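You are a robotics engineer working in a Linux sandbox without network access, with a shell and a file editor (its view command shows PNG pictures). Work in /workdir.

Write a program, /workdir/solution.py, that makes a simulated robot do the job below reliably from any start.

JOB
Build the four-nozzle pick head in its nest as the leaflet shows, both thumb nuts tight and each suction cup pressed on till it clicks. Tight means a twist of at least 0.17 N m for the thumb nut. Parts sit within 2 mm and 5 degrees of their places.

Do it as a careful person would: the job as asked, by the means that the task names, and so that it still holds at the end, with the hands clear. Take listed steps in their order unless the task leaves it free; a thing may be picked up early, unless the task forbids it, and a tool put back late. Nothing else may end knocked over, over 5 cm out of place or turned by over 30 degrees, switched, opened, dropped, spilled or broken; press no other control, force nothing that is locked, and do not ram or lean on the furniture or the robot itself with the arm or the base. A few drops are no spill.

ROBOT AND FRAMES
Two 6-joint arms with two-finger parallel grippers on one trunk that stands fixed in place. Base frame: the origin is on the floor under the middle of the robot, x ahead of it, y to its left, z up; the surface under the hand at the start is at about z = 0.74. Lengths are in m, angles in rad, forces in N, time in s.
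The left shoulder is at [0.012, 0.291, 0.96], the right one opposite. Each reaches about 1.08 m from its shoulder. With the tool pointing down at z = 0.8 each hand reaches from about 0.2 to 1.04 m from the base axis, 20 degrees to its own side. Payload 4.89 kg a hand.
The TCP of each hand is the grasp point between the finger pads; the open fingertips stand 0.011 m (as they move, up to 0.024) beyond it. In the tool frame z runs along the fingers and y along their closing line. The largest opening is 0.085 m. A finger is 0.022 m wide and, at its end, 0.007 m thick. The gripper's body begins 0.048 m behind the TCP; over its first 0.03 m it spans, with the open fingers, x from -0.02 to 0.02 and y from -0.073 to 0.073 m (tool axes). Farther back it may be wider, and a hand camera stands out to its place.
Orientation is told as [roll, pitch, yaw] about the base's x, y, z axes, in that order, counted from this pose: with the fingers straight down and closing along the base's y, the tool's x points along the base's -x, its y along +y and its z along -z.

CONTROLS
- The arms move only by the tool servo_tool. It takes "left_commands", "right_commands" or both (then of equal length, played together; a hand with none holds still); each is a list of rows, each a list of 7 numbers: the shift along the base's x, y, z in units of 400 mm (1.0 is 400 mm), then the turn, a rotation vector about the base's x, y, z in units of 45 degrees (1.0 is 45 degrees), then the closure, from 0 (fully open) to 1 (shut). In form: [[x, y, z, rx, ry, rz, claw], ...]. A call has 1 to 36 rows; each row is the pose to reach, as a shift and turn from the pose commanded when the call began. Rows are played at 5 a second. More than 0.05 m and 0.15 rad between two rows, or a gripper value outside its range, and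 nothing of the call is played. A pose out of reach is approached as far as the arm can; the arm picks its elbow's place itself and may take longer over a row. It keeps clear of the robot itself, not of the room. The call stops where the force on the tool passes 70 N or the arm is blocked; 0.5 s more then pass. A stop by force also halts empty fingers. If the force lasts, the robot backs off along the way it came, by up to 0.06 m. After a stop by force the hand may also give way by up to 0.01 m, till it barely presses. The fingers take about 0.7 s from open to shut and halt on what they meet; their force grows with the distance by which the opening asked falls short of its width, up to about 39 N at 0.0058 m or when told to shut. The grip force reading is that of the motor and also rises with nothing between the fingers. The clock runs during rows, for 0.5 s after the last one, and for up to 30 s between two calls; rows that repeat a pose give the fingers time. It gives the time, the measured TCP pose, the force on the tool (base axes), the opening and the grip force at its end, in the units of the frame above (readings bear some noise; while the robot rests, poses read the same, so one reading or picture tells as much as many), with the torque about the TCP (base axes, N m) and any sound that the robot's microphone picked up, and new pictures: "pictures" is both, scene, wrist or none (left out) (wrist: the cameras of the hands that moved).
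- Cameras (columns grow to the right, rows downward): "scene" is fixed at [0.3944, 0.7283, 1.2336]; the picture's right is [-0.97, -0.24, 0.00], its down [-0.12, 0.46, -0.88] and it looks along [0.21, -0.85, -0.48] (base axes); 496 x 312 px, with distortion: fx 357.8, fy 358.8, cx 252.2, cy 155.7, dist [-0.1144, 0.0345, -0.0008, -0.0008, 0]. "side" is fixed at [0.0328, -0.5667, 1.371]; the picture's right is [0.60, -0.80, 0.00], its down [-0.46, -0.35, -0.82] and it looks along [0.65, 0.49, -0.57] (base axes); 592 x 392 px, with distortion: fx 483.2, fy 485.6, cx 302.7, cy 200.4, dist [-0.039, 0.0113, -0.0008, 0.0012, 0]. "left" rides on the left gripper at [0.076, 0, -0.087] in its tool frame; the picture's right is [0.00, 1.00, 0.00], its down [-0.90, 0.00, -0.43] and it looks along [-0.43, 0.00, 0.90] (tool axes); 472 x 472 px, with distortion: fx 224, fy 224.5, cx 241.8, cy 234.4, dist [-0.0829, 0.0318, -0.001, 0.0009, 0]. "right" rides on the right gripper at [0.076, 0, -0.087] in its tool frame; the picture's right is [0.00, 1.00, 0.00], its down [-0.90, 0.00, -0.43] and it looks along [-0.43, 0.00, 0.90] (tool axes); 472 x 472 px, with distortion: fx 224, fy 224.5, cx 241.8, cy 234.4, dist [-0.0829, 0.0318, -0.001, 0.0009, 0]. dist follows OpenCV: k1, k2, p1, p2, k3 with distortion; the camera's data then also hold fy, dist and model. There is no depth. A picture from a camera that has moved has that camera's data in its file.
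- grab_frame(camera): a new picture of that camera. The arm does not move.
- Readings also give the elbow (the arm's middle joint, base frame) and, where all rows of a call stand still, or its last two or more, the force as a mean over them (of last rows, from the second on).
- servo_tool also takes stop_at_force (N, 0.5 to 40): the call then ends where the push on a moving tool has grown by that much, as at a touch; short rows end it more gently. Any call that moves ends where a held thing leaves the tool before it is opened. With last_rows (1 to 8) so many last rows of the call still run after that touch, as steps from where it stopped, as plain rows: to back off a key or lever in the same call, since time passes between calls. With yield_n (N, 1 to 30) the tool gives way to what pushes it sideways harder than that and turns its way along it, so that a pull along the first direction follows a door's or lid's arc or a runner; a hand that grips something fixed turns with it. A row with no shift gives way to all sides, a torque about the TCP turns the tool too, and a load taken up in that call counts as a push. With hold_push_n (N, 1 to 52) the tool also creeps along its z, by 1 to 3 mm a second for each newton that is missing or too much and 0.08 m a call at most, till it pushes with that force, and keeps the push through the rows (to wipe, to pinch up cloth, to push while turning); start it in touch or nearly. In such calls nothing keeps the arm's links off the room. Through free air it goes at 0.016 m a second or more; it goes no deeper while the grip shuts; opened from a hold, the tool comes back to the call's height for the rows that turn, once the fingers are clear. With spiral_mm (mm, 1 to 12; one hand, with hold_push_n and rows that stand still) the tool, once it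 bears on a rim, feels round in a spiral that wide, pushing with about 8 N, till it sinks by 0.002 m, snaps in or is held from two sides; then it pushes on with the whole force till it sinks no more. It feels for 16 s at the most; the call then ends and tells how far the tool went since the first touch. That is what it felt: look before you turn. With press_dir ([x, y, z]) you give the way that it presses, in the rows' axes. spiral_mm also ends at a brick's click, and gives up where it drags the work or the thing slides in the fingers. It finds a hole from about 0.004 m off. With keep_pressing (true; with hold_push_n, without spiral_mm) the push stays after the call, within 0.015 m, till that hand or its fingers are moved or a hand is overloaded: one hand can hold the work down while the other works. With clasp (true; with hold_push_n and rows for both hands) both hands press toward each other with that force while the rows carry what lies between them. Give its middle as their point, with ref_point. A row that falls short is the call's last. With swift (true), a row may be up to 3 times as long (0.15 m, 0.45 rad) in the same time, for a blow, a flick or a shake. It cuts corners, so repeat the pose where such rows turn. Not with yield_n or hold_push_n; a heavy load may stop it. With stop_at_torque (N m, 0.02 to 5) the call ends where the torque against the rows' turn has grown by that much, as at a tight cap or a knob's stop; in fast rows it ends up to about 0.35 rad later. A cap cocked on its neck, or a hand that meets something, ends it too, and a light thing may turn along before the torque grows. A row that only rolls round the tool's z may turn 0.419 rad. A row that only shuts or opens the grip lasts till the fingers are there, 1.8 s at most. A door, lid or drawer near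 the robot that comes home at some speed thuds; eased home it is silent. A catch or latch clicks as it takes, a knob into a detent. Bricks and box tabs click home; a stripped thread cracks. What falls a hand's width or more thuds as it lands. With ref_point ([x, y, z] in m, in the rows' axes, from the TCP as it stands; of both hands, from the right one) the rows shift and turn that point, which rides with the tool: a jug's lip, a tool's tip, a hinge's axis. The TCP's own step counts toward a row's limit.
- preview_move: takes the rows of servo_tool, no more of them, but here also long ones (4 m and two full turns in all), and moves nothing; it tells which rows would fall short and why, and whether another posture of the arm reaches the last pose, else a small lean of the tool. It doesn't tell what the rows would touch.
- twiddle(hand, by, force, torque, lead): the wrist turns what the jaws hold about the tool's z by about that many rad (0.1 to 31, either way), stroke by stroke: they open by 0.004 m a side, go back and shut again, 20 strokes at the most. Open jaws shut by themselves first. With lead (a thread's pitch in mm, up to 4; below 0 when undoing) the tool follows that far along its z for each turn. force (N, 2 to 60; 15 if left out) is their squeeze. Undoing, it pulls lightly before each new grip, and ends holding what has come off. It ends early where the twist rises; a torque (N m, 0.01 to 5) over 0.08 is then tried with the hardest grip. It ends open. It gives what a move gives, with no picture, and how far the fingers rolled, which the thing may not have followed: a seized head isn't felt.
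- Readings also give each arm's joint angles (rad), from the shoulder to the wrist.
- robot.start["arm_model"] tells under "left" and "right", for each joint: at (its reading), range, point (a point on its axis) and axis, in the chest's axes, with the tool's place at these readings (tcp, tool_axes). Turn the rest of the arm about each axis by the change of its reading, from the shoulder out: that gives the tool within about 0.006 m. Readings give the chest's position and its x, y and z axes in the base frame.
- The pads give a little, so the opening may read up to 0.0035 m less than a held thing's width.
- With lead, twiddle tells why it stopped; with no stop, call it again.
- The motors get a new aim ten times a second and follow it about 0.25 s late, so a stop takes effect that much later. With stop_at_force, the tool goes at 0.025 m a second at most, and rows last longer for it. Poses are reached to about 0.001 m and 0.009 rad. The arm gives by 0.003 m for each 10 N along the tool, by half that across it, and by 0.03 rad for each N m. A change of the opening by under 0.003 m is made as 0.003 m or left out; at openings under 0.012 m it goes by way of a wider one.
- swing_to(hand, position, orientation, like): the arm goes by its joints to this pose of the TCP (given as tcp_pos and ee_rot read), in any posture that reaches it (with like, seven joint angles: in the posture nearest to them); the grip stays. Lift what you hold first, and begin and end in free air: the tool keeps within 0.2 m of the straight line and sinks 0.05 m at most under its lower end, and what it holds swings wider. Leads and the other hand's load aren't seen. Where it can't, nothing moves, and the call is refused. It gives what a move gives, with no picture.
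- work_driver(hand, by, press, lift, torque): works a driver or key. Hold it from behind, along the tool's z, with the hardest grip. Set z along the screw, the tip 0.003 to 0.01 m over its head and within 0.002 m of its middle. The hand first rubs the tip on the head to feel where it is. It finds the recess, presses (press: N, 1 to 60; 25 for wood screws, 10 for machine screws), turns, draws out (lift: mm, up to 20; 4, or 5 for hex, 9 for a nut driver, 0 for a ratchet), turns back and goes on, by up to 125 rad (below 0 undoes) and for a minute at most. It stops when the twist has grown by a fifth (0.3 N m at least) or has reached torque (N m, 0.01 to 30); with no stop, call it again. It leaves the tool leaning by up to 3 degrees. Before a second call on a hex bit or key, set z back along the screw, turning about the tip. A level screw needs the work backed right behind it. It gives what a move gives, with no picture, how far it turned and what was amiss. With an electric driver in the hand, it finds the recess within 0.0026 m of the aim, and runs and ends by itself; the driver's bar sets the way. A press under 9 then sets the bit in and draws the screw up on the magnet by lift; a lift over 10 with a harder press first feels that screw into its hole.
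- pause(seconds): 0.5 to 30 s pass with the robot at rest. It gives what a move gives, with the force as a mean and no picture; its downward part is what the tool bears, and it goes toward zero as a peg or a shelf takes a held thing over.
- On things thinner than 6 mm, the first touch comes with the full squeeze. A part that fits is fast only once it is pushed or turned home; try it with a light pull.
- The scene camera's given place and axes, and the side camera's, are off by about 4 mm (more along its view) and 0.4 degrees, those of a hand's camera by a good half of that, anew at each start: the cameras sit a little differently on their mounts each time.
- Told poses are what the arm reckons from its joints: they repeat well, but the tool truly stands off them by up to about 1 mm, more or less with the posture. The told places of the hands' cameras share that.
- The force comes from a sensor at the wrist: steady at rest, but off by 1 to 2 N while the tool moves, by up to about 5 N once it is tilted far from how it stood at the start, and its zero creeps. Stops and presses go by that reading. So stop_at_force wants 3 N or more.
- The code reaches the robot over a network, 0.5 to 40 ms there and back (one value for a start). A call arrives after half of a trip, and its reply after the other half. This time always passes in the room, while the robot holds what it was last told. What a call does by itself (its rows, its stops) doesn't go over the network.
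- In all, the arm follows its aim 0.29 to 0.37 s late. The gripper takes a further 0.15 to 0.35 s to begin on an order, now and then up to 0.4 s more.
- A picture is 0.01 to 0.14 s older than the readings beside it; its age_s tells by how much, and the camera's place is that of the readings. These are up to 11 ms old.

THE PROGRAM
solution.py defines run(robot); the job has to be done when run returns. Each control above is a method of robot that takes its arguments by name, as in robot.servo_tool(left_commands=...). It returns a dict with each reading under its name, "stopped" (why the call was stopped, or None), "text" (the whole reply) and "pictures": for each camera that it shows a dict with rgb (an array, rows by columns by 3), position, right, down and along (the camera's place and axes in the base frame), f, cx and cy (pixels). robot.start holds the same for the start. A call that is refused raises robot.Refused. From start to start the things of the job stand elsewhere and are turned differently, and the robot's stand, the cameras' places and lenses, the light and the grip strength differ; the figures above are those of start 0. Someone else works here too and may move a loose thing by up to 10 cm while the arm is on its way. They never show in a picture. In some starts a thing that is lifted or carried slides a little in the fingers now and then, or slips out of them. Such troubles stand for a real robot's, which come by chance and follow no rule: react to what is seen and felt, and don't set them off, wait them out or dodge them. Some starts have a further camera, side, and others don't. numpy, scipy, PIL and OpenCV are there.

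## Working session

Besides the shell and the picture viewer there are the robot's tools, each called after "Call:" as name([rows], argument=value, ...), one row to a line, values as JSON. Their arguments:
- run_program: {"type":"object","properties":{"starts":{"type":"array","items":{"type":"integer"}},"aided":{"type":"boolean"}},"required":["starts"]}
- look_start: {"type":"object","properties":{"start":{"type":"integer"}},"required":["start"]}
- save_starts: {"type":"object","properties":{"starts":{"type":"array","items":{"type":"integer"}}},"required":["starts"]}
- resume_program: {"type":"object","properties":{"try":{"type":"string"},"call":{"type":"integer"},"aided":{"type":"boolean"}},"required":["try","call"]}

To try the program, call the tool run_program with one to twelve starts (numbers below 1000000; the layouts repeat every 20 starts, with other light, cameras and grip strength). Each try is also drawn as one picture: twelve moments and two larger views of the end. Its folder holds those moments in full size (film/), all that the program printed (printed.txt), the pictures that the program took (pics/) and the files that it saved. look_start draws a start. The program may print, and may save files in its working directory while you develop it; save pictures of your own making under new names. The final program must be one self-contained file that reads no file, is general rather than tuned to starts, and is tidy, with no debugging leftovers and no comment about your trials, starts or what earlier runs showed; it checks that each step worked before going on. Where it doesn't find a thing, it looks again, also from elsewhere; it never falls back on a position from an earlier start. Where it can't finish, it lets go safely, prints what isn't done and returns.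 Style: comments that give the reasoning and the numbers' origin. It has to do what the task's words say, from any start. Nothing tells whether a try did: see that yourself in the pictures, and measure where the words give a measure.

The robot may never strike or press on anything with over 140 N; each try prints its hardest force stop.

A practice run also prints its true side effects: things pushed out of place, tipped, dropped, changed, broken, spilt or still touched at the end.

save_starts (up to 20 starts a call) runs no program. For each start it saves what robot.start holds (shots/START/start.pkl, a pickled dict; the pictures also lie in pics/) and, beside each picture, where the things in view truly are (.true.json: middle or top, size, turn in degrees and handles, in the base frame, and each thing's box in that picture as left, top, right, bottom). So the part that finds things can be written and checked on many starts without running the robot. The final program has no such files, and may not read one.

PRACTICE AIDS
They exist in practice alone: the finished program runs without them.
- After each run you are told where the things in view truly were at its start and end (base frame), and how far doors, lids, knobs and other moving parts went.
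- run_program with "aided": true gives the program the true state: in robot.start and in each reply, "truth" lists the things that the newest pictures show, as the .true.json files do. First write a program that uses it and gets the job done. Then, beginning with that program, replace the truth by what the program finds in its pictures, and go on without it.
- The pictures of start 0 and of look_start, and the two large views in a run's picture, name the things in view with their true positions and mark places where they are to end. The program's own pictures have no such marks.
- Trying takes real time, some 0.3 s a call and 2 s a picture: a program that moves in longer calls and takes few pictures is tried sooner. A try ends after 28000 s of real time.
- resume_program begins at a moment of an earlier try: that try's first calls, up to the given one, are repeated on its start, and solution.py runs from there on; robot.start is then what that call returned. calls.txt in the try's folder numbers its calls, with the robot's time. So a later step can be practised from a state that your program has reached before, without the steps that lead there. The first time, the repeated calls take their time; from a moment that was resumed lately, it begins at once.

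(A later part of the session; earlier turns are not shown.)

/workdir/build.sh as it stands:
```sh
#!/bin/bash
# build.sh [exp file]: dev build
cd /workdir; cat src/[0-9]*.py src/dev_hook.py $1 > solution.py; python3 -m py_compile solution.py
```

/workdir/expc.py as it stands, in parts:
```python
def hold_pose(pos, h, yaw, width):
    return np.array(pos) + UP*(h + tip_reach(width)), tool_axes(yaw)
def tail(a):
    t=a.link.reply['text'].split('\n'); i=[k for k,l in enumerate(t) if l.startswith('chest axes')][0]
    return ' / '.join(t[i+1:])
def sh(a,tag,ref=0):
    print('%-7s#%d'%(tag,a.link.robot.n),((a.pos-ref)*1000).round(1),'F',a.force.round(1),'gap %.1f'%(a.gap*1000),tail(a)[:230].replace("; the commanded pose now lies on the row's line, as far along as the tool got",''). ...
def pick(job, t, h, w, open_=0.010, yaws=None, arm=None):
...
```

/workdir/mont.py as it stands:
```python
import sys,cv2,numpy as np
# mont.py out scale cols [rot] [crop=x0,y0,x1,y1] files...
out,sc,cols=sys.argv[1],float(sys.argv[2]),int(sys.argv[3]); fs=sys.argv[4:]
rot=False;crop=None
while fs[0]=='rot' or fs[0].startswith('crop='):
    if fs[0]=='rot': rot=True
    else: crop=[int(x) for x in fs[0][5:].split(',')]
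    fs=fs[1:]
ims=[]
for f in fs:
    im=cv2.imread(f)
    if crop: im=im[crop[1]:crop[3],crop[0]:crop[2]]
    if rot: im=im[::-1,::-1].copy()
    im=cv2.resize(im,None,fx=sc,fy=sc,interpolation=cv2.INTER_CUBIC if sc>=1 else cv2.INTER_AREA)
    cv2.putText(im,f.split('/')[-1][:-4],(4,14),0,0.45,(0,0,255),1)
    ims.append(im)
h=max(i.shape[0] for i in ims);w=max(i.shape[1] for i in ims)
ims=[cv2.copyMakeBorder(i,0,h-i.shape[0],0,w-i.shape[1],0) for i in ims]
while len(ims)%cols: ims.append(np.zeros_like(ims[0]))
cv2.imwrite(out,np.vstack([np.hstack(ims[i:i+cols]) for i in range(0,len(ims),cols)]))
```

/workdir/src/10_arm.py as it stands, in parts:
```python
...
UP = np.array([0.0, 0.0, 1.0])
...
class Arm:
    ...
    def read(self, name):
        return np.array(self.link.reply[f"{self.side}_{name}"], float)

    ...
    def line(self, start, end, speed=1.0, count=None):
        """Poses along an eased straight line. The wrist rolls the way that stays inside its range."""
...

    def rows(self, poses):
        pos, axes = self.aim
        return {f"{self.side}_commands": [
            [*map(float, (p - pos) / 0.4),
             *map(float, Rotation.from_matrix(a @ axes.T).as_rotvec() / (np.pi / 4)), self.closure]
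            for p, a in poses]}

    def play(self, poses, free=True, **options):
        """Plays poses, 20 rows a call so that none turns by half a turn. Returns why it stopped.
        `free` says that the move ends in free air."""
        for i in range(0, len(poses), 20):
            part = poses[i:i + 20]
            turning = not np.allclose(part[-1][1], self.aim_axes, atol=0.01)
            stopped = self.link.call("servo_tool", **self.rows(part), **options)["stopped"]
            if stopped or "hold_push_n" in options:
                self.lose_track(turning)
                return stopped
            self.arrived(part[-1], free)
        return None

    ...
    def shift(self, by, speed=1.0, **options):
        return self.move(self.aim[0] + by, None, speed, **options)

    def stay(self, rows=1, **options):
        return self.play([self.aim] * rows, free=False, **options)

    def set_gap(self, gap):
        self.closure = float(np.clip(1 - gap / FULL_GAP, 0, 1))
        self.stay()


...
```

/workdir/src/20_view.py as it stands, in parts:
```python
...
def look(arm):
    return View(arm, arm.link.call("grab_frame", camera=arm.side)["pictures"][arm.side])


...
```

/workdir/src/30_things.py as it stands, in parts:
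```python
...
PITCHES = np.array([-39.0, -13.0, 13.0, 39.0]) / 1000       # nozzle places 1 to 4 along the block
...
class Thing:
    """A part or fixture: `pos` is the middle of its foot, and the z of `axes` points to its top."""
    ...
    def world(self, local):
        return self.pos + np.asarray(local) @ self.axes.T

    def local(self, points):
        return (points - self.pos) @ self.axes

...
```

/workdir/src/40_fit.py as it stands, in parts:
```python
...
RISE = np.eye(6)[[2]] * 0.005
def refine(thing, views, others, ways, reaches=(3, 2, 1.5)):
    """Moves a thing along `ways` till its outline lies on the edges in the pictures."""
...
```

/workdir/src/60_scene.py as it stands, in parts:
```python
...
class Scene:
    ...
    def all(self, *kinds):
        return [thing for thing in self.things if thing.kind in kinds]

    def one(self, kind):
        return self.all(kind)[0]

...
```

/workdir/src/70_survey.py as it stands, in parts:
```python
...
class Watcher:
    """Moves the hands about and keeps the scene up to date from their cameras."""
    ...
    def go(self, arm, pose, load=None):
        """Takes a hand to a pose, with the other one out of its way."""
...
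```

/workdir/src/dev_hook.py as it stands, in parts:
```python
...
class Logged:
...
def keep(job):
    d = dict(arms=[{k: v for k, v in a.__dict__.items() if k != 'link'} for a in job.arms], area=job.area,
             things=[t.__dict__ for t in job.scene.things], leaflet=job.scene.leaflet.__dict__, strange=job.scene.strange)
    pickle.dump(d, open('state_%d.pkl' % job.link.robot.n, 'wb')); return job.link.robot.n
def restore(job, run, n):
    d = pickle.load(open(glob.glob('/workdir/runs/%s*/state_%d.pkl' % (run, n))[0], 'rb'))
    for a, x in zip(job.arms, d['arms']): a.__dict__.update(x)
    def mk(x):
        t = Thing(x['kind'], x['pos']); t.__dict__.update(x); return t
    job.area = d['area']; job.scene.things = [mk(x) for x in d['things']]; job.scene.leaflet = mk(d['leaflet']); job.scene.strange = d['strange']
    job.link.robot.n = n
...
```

Call:
resume_program(try="009_start9", call=209)

```text
start 9: the program crashed; ended at 311 s after 2 calls; force stops 0; side effects: none; picture: runs/010_start9/film.png
truly, at the start (base frame, m): manifold block middle [0.758, 0.034, 0.777], turned -89.0 degrees; guide bush middle [0.501, 0.052, 0.753], turned 84.0 degrees; nozzle shaft middle [0.716, 0.333, 0.777], turned -93.0 degrees; guide bush middle [0.514, 0.314, 0.753], turned 60.0 degrees; nozzle shaft middle [0.713, 0.291, 0.777], turned -93.0 degrees; guide bush middle [0.745, 0.258, 0.753], turned 127.0 degrees; nozzle shaft middle [0.711, 0.249, 0.777], turned -93.0 degrees; guide bush middle [0.564, 0.416, 0.753], turned -12.0 degrees; nozzle shaft middle [0.709, 0.207, 0.777], turned -93.0 degrees; spacer sleeve middle [0.69, -0.232, 0.757], turned -9.0 degrees; spacer sleeve middle [0.693, -0.047, 0.757], turned -22.0 degrees;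 keeper bar middle [0.44, 0.129, 0.744], turned 97.0 degrees; suction cup middle [0.768, -0.332, 0.751], turned -50.0 degrees; suction cup middle [0.667, 0.144, 0.751], turned 173.0 degrees; suction cup middle [0.479, -0.128, 0.751], turned -86.0 degrees; suction cup middle [0.516, 0.089, 0.751], turned -117.0 degrees
truly, at the end (base frame, m): manifold block middle [0.605, 0.04, 0.787], turned -90.0 degrees; guide bush middle [0.605, 0.053, 0.773], turned -35.0 degrees; nozzle shaft middle [0.604, 0.079, 0.797], turned 177.0 degrees; guide bush middle [0.604, 0.079, 0.773], turned -29.0 degrees; nozzle shaft middle [0.605, 0.053, 0.797], turned 177.0 degrees; guide bush middle [0.605, 0.001, 0.773], turned 38.0 degrees; nozzle shaft middle [0.605, 0.027, 0.797], turned 177.0 degrees; guide bush middle [0.605, 0.027, 0.773], turned -101.0 degrees; nozzle shaft middle [0.606, 0.001, 0.797], turned 177.0 degrees; spacer sleeve middle [0.605, 0.116, 0.791], turned -99.0 degrees; spacer sleeve middle [0.605, -0.036, 0.791], turned -112.0 degrees; keeper bar middle [0.44, 0.129, 0.744], turned 97.0 degrees; suction cup middle [0.768, -0.332, 0.751], turned -50.0 degrees; suction cup middle [0.667, 0.144, 0.751], turned 173.0 degrees; suction cup middle [0.479, -0.128, 0.751], turned -86.0 degrees; suction cup middle [0.516, 0.089, 0.751], turned -117.0 degrees
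Traceback (most recent call last):
  File "solution.py", line 1070, in run
    t=sc.one('bar'); a,load=pick(job,t,0.0015,0.026,0.012,[wrap(t.yaw,np.pi)])
                            ~~~~^^^^^^^^^^^^^^^^^^^^^^^^^^^^^^^^^^^^^^^^^^^^^^
  File "solution.py", line 1062, in pick
    job.go(a,(P[0]+UP*(HEIGHT[t.kind]-h+0.012),P[1])); v=look(a); old=t.pos.copy()
    ~~~~~~^^^^^^^^^^^^^^^^^^^^^^^^^^^^^^^^^^^^^^^^^^^
  File "solution.py", line 978, in go
    stopped = arm.play(self.scene.route(arm, pose, load))
  File "solution.py", line 180, in play
    stopped = self.link.call("servo_tool", **self.rows(part), **options)["stopped"]
              ~~~~~~~~~~~~~~^^^^^^^^^^^^^^^^^^^^^^^^^^^^^^^^^^^^^^^^^^^^
  File "solution.py", line 82, in call
    reply = getattr(self.robot, control)(**arguments)
  File "solution.py", line 1032, in f
    o = getattr(s._r, name)(**kw); s.n += 1
Refused: row 4 steps farther than a row can; nothing moved
```

```bash
cd /workdir && cat runs/010_start9/printed.txt
```

```text
Traceback (most recent call last):
  File "solution.py", line 1070, in run
    t=sc.one('bar'); a,load=pick(job,t,0.0015,0.026,0.012,[wrap(t.yaw,np.pi)])
                            ~~~~^^^^^^^^^^^^^^^^^^^^^^^^^^^^^^^^^^^^^^^^^^^^^^
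  File "solution.py", line 1062, in pick
    job.go(a,(P[0]+UP*(HEIGHT[t.kind]-h+0.012),P[1])); v=look(a); old=t.pos.copy()
    ~~~~~~^^^^^^^^^^^^^^^^^^^^^^^^^^^^^^^^^^^^^^^^^^^
  File "solution.py", line 978, in go
    stopped = arm.play(self.scene.route(arm, pose, load))
  File "solution.py", line 180, in play
    stopped = self.link.call("servo_tool", **self.rows(part), **options)["stopped"]
              ~~~~~~~~~~~~~~^^^^^^^^^^^^^^^^^^^^^^^^^^^^^^^^^^^^^^^^^^^^
  File "solution.py", line 82, in call
    reply = getattr(self.robot, control)(**arguments)
  File "solution.py", line 1032, in f
    o = getattr(s._r, name)(**kw); s.n += 1
Refused: row 4 steps farther than a row can; nothing moved
```

```bash
cd /workdir
python3 - <<'EOF'
p='/workdir/src/10_arm.py'; s=open(p).read()
s=s.replace('''        `free` says that the move ends in free air."""
''','''        `free` says that the move ends in free air."""
        poses = [pose for a, b in zip([self.aim] + poses, poses) for pose in self.split(a, b)]
''')
s=s.replace('''    def rows(self, poses):''','''    def split(self, start, end):
        """One step as one row, or as several where it is too long for one."""
        angle = np.linalg.norm(cv2.Rodrigues(end[1] @ start[1].T)[0])
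        return [end] if np.linalg.norm(end[0] - start[0]) < 0.049 and angle < 0.147 else self.line(start, end)

    def rows(self, poses):''')
open(p,'w').write(s)
EOF
./build.sh exp6.py && echo built
```

```text
built
```

Call:
resume_program(try="009_start9", call=209)

```text
start 9: the program ran to its end; ended at 535 s after 42 calls; force stops 0; side effects: none; picture: runs/011_start9/film.png
truly, at the start (base frame, m): manifold block middle [0.758, 0.034, 0.777], turned -89.0 degrees; guide bush middle [0.501, 0.052, 0.753], turned 84.0 degrees; nozzle shaft middle [0.716, 0.333, 0.777], turned -93.0 degrees; guide bush middle [0.514, 0.314, 0.753], turned 60.0 degrees; nozzle shaft middle [0.713, 0.291, 0.777], turned -93.0 degrees; guide bush middle [0.745, 0.258, 0.753], turned 127.0 degrees; nozzle shaft middle [0.711, 0.249, 0.777], turned -93.0 degrees; guide bush middle [0.564, 0.416, 0.753], turned -12.0 degrees; nozzle shaft middle [0.709, 0.207, 0.777], turned -93.0 degrees; spacer sleeve middle [0.69, -0.232, 0.757], turned -9.0 degrees; spacer sleeve middle [0.693, -0.047, 0.757], turned -22.0 degrees; keeper bar middle [0.44, 0.129, 0.744], turned 97.0 degrees; suction cup middle [0.768, -0.332, 0.751], turned -50.0 degrees; suction cup middle [0.667, 0.144, 0.751], turned 173.0 degrees; suction cup middle [0.479, -0.128, 0.751], turned -86.0 degrees; suction cup middle [0.516, 0.089, 0.751], turned -117.0 degrees
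truly, at the end (base frame, m): manifold block middle [0.605, 0.04, 0.787], turned -90.0 degrees; guide bush middle [0.605, 0.053, 0.773], turned -35.0 degrees; nozzle shaft middle [0.605, 0.079, 0.797], turned 177.0 degrees; guide bush middle [0.605, 0.079, 0.773], turned -29.0 degrees; nozzle shaft middle [0.605, 0.052, 0.797], turned 177.0 degrees; guide bush middle [0.605, 0.001, 0.773], turned 38.0 degrees; nozzle shaft middle [0.605, 0.027, 0.797], turned 177.0 degrees; guide bush middle [0.605, 0.027, 0.773], turned -101.0 degrees; nozzle shaft middle [0.605, 0.0, 0.797], turned 177.0 degrees; spacer sleeve middle [0.605, 0.116, 0.791], turned -100.0 degrees; spacer sleeve middle [0.605, -0.036, 0.791], turned -112.0 degrees; keeper bar middle [0.605, 0.039, 0.812], turned 90.0 degrees; suction cup middle [0.768, -0.332, 0.751], turned -50.0 degrees; suction cup middle [0.667, 0.144, 0.751], turned 173.0 degrees; suction cup middle [0.479, -0.128, 0.751], turned -86.0 degrees; suction cup middle [0.516, 0.089, 0.751], turned -117.0 degrees
-- bar left seen [ 0.03 -0.49  0.  ] rate 0.97
grip   #214 [ 0.5  0.4 -0.2] F [-0.2  0.2  0.4] gap 26.0 
held [ 0.7297  0.1792 84.    ] 0.002944491828950735
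in     #218 [-0.3 -0.6  0.4] F [-0.6 -0.4  0.6] gap 26.0 stopped in row 1 (left hand): touch
bar [ 0.5117  0.274  58.2831] -0.001826448660462665
state 222
-- nut right seen [0. 0. 0.] rate 0.00
grip   #228 [ 0.4 -0.2  0.4] F [0.6 0.3 0.9] gap 0.0 
on     #233 [ 0.1  0.3 -3.7] F [0.4 0.  2. ] gap 0.0 stopped in row 1 (right hand): touch
347.7 [ 0.001  0.004 -1.565] [0.   0.03 0.02] [ 0.1  0.3 -3.7] 0.0 fingers rolled: 0.0 / strokes: 0 / stopped: the jaws are shut, and hold nothing
foot [-76.   -0.   63.5]
state 236
-- nut right seen [0.28 0.09 0.  ] rate 0.92
grip   #241 [-0.1 -0.3 -0.1] F [-0.1  0.1  1.1] gap 24.9 
on     #246 [ 0.2  0.1 -1.6] F [-0.8  0.   1.4] gap 24.9 stopped in row 1 (right hand): touch
427.0 [-0.014 -0.007 -2.276] [-0.06  0.    0.01] [-0.5 -0.1 -2.2] 0.0376 fingers rolled: 16.406 / strokes: 6
488.7 [ 0.005 -0.01  -2.283] [-0.11  0.02  0.02] [-0.9 -0.8 -2.8] 0.0376 fingers rolled: 15.708 / strokes: 6
534.5 [-0.005  0.006 -0.23 ] [-0.01 -0.03  0.01] [-0.8 -0.2 -2.8] 0.0376 fingers rolled: 5.445 / strokes: 5 / stopped: the twist at the wrist rose to the torque asked for
foot [76.   0.  66.3]
state 251
```

```bash
cd /workdir && cat runs/008_start9/printed.txt | head -3; cd runs/011_start9/pics; ls *.png | tr '\n' ' '; python3 /workdir/mont.py /workdir/v/a.png 0.85 4 rot $(ls *.png | tail -12)
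```

```text
cpu 14.340913684 state 49 503
[('nest', [605.1, 40.3, 740.0], 0.68), ('rack', [605.3, -191.7, 740.0], 0.9), ('shaft rack', [686.4, 271.8, 740.0], 0.82), ('block', [758.6, 34.1, 740.0], 0.82), ('bar', [439.7, 129.3, 740.0], 0.84), ('shaft', [715.6, 333.3, 744.0], 0.0), ('shaft', [713.4, 291.4, 744.0], 0.0), ('shaft', [711.1, 249.5, 744.0], 0.0), ('shaft', [708.9, 207.5, 744.0], 0.0), ('blue cup', [516.3, 89.0, 740.0], 0.97), ('black cup', [479.6, -127.9, 740.0], 0.97), ('nut', [750.0, -203.0, 740.0], 0.96), ('black cup', [768.8, -332.2, 740.0], 0.96), ('blue cup', [667.1, 143.9, 740.0], 0.95), ('sleeve', [689.9, -231.6, 740.0], 0.92), ('nut', [514.4, -55.7, 740.0], 0.91), ('sleeve', [693.6, -47.2, 740.0], 0.86), ('bush', [513.8, 314.4, 740.0], 0.85), ('bush', [501.1, 52.3, 740.0], 0.83), ('bush', [563.7, 416.3, 740.0], 0.83), ('bush', [744.6, 258.7, 740.0], 0.8)]
room 0.006436082708874773
246_left.png 249_left.png 252_left.png 254_left.png 256_left.png 259_left.png 264_right.png 267_right.png 271_right.png 275_right.png 278_right.png 281_right.png 285_right.png 294_right.png 
```

View /workdir/v/a.png

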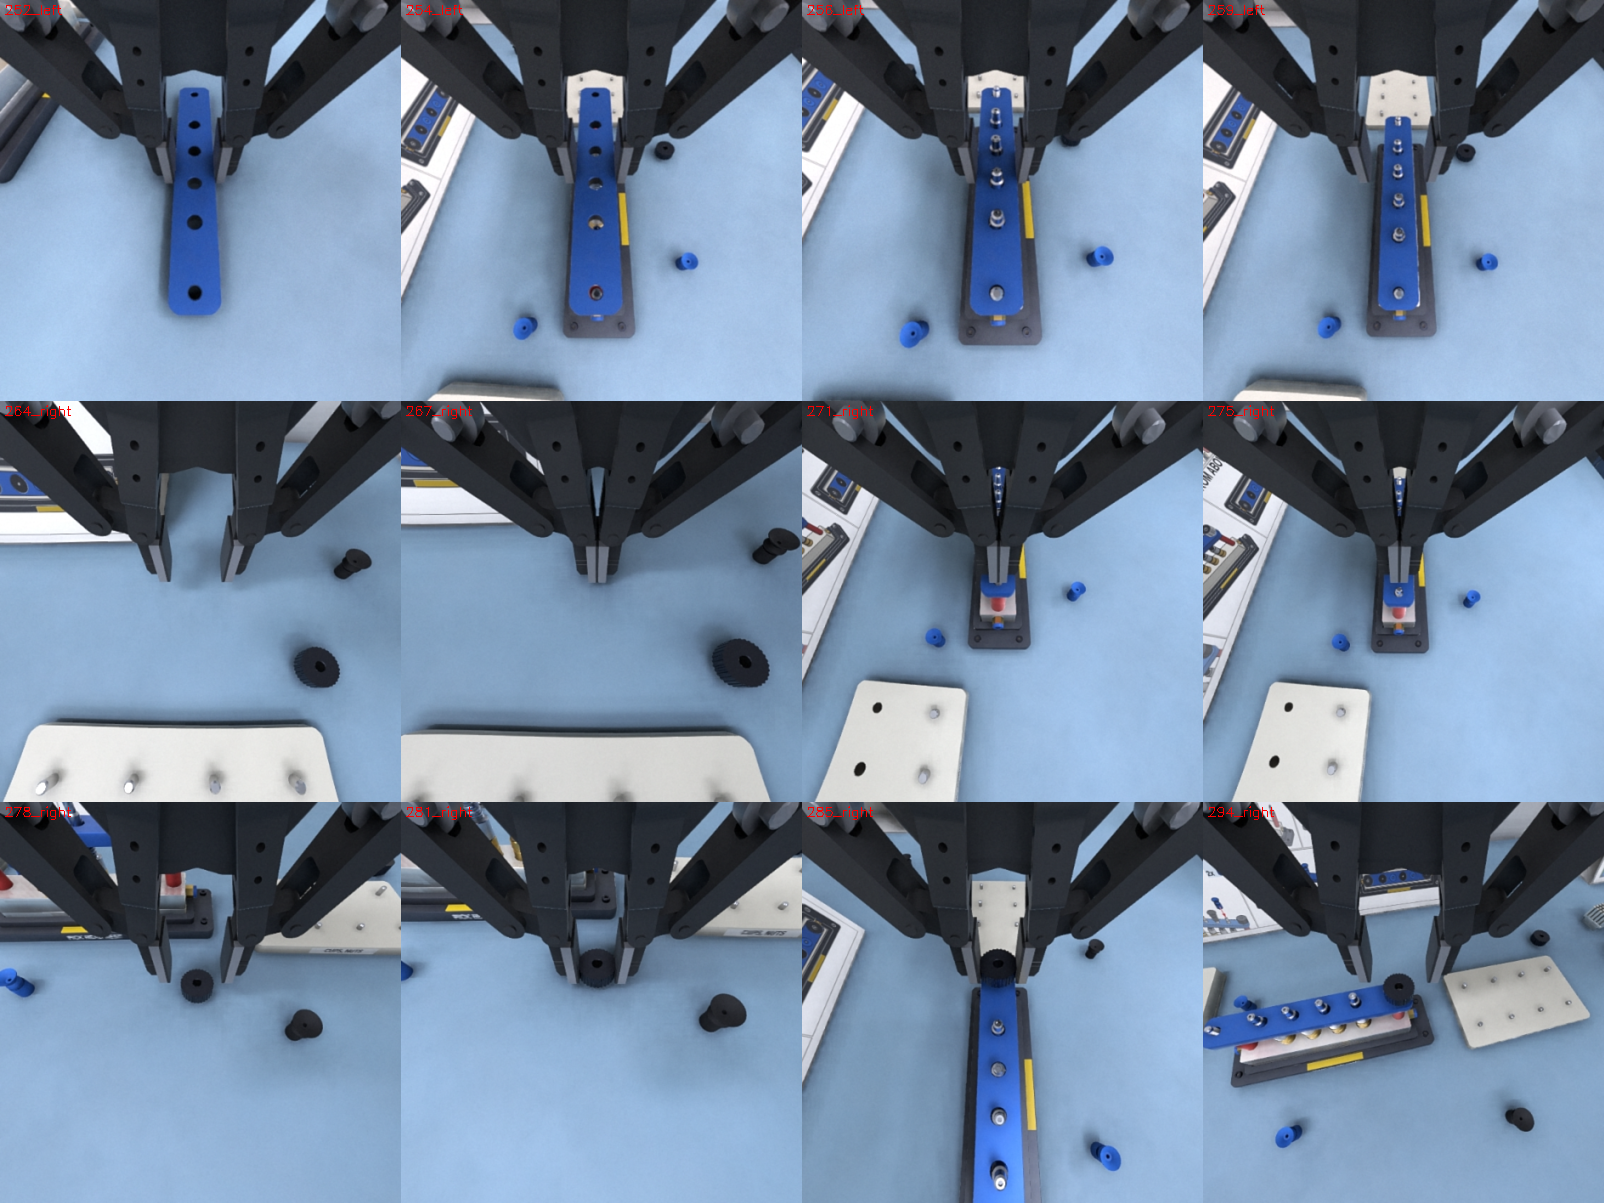

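```bash
cd /workdir
cat expc.py > exp7.py; cat >> exp7.py <<'EOF'
def run(robot):
    job = Watcher(Logged(robot)); restore(job,'011',251); sc=job.scene; b=sc.one('block')
    cups=[sc.all('black cup')[0],sc.all('blue cup')[0],sc.all('black cup')[1],sc.all('blue cup')[1]]
    for k,(t,x) in enumerate(zip(cups,PITCHES)):
        w=0.02 if 'black' in t.kind else 0.016; h=(0.003,0.003,0.008,0.008)[k]
        a,load=pick(job,t,h,w)
        mouth=b.world([x,0,0.080]); G=hold_pose(mouth+[(0,0,0.0008,0.0012)[k],0,0],h,b.yaw,w)
        job.go(a,(G[0]+UP*0.004,G[1]),load); look(a); G=hold_pose(mouth,h,b.yaw,w)
        a.shift(-UP*0.014,stop_at_force=4); sh(a,'on',G[0])
        if k%2==0:
            for f in (8,14,22):
                a.stay(8,hold_push_n=f); sh(a,'push%d'%f,G[0])
                if 'click' in tail(a): break
        else:
            for i in range(4):
                a.shift(-UP*0.002,free=False); sh(a,'step',G[0])
                if 'click' in tail(a): break
        look(a); a.shift(UP*0.004,stop_at_force=4); sh(a,'pull',G[0])
        a.set_gap(w+0.01); a.shift(UP*0.03); v=look(a)
        q=refine(Thing(t.kind,mouth-UP*0.008),[v],[],RISE,(5,3,2)); print('foot',(b.local(q.pos)*1000).round(1)); q.fitted=True; sc.things.append(q)
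    print('state',keep(job))
EOF
./build.sh exp7.py
```

```text
(no output)
```

Call:
resume_program(try="011_start9", call=251)

```text
start 9: the program ran to its end; ended at 643 s after 79 calls; force stops 0; side effects: none; picture: runs/012_start9/film.png
truly, at the start (base frame, m): manifold block middle [0.758, 0.034, 0.777], turned -89.0 degrees; guide bush middle [0.501, 0.052, 0.753], turned 84.0 degrees; nozzle shaft middle [0.716, 0.333, 0.777], turned -93.0 degrees; guide bush middle [0.514, 0.314, 0.753], turned 60.0 degrees; nozzle shaft middle [0.713, 0.291, 0.777], turned -93.0 degrees; guide bush middle [0.745, 0.258, 0.753], turned 127.0 degrees; nozzle shaft middle [0.711, 0.249, 0.777], turned -93.0 degrees; guide bush middle [0.564, 0.416, 0.753], turned -12.0 degrees; nozzle shaft middle [0.709, 0.207, 0.777], turned -93.0 degrees; spacer sleeve middle [0.69, -0.232, 0.757], turned -9.0 degrees; spacer sleeve middle [0.693, -0.047, 0.757], turned -22.0 degrees; keeper bar middle [0.44, 0.129, 0.744], turned 97.0 degrees; suction cup middle [0.768, -0.332, 0.751], turned -50.0 degrees; suction cup middle [0.667, 0.144, 0.751], turned 173.0 degrees; suction cup middle [0.479, -0.128, 0.751], turned -86.0 degrees; suction cup middle [0.516, 0.089, 0.751], turned -117.0 degrees
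truly, at the end (base frame, m): manifold block middle [0.605, 0.04, 0.787], turned -90.0 degrees; nozzle shaft middle [0.605, 0.079, 0.797], turned 177.0 degrees; nozzle shaft middle [0.605, 0.053, 0.797], turned 177.0 degrees; nozzle shaft middle [0.605, 0.027, 0.797], turned 177.0 degrees; nozzle shaft middle [0.605, 0.001, 0.797], turned 177.0 degrees; spacer sleeve middle [0.606, 0.116, 0.791], turned -100.0 degrees; spacer sleeve middle [0.605, -0.036, 0.791], turned -112.0 degrees; keeper bar middle [0.605, 0.04, 0.812], turned 90.0 degrees; suction cup middle [0.605, 0.027, 0.831], turned -139.0 degrees; suction cup middle [0.605, 0.001, 0.837], turned 83.0 degrees; suction cup middle [0.605, 0.079, 0.831], turned -174.0 degrees; suction cup middle [0.605, 0.053, 0.838], turned 153.0 degrees; thumb nut middle [0.688, -0.282, 0.747], turned 130.0 degrees; thumb nut middle [0.605, -0.036, 0.823], turned -110.0 degrees; small parts board middle [0.605, -0.192, 0.749], turned -90.0 degrees; pick head leaflet middle [0.894, 0.04, 0.873], turned -90.0 degrees
-- black cup right seen [0.19 0.21 0.  ] rate 0.96
grip   #256 [ 0.  -0.   0.2] F [-0.5  0.1  1.8] gap 16.5 
on     #261 [-0.1 -0.3  0.2] F [0.2 0.1 1.4] gap 19.6 stopped in row 1 (right hand): touch
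push8  #262 [ 0.3 -0.  -2.4] F [-0.4 -0.7  7. ] gap 19.6 
push14 #263 [ 0.5 -0.1 -9. ] F [-1.  -0.4  8.6] gap 19.6 heard: snap
push22 #264 [ 0.8  0.3 -9.8] F [-0.5 -1.9 20.5] gap 19.6 
pull   #266 [ 0.9  0.2 -9.7] F [-0.6  0.  14.7] gap 19.6 
foot [-39.   -0.   71.8]
-- blue cup left seen [0.29 0.06 0.  ] rate 0.95
grip   #276 [-0.6 -0.  -0.7] F [-1.3 -0.3  0.1] gap 14.7 
on     #281 [ 0.3 -0.3 -1.8] F [-2.  -0.3  0.9] gap 15.6 stopped in row 1 (left hand): touch
step   #282 [ 0.4 -0.5 -2.2] F [-1.9  0.2  2.3] gap 15.6 
step   #283 [-0.  -0.2 -3. ] F [-0.5 -0.5  6.5] gap 15.6 
step   #284 [ 0.4 -0.6 -4.1] F [-1.8 -0.2  8.4] gap 15.6 
step   #285 [ 0.3 -0.4 -4.8] F [-1.5  0.2 10.8] gap 15.6 
pull   #287 [-0.1 -0.1 -4.7] F [-1.4  0.2  1.9] gap 15.6 
foot [-13.   -0.   70.4]
-- black cup right seen [0.01 0.01 0.  ] rate 0.96
grip   #296 [ 0.4 -0.2  0.6] F [0.  0.4 1.7] gap 16.5 
on     #301 [ 0.7 -0.4  0.9] F [ 0.3 -0.2  1.5] gap 19.1 stopped in row 1 (right hand): touch
push8  #302 [ 1.  -0.3 -2.1] F [-0.5 -0.5  7.4] gap 19.1 
push14 #303 [ 1.  -0.5 -8.8] F [-0.3 -1.1  9.3] gap 19.1 heard: snap
push22 #304 [ 1.2 -0.2 -9.1] F [-1.6 -4.1 20.4] gap 19.1 
pull   #306 [ 1.2 -0.2 -9. ] F [ 0.2 -2.6 12.5] gap 19.1 
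foot [13.   0.  70.8]
-- blue cup left seen [0.13 0.06 0.  ] rate 0.95
grip   #316 [ 0.4  0.4 -0.9] F [-0.8  0.6  0.1] gap 14.7 
on     #321 [ 1.1  0.  -1.1] F [-1.2 -0.2  0.1] gap 15.6 stopped in row 1 (left hand): touch
step   #322 [ 1.1 -0.2 -2. ] F [-1.6 -0.1  1.3] gap 15.6 
step   #323 [ 1.2 -0.3 -2.8] F [-2.5  1.1  3.6] gap 15.6 
step   #324 [ 1.2 -0.2 -3.4] F [-2.9  1.2  6.5] gap 15.6 
step   #325 [ 1.6 -0.4 -4.4] F [-3.3  0.4  7.3] gap 15.6 
pull   #327 [ 1.2  0.1 -4.4] F [-1.5 -0.7  1.6] gap 15.6 
foot [39.   0.  70.6]
state 330
```

```bash
cd /workdir && head -20 runs/012_start9/printed.txt; cd runs/012_start9/pics; python3 /workdir/mont.py /workdir/v/a.png 1.5 5 rot crop=140,130,344,370 $(ls *.png)
```

```text
-- black cup right seen [0.19 0.21 0.  ] rate 0.96
grip   #256 [ 0.  -0.   0.2] F [-0.5  0.1  1.8] gap 16.5 
on     #261 [-0.1 -0.3  0.2] F [0.2 0.1 1.4] gap 19.6 stopped in row 1 (right hand): touch
push8  #262 [ 0.3 -0.  -2.4] F [-0.4 -0.7  7. ] gap 19.6 
push14 #263 [ 0.5 -0.1 -9. ] F [-1.  -0.4  8.6] gap 19.6 heard: snap
push22 #264 [ 0.8  0.3 -9.8] F [-0.5 -1.9 20.5] gap 19.6 
pull   #266 [ 0.9  0.2 -9.7] F [-0.6  0.  14.7] gap 19.6 
foot [-39.   -0.   71.8]
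-- blue cup left seen [0.29 0.06 0.  ] rate 0.95
grip   #276 [-0.6 -0.  -0.7] F [-1.3 -0.3  0.1] gap 14.7 
on     #281 [ 0.3 -0.3 -1.8] F [-2.  -0.3  0.9] gap 15.6 stopped in row 1 (left hand): touch
step   #282 [ 0.4 -0.5 -2.2] F [-1.9  0.2  2.3] gap 15.6 
step   #283 [-0.  -0.2 -3. ] F [-0.5 -0.5  6.5] gap 15.6 
step   #284 [ 0.4 -0.6 -4.1] F [-1.8 -0.2  8.4] gap 15.6 
step   #285 [ 0.3 -0.4 -4.8] F [-1.5  0.2 10.8] gap 15.6 
pull   #287 [-0.1 -0.1 -4.7] F [-1.4  0.2  1.9] gap 15.6 
foot [-13.   -0.   70.4]
-- black cup right seen [0.01 0.01 0.  ] rate 0.96
grip   #296 [ 0.4 -0.2  0.6] F [0.  0.4 1.7] gap 16.5 
on     #301 [ 0.7 -0.4  0.9] F [ 0.3 -0.2  1.5] gap 19.1 stopped in row 1 (right hand): touch
```

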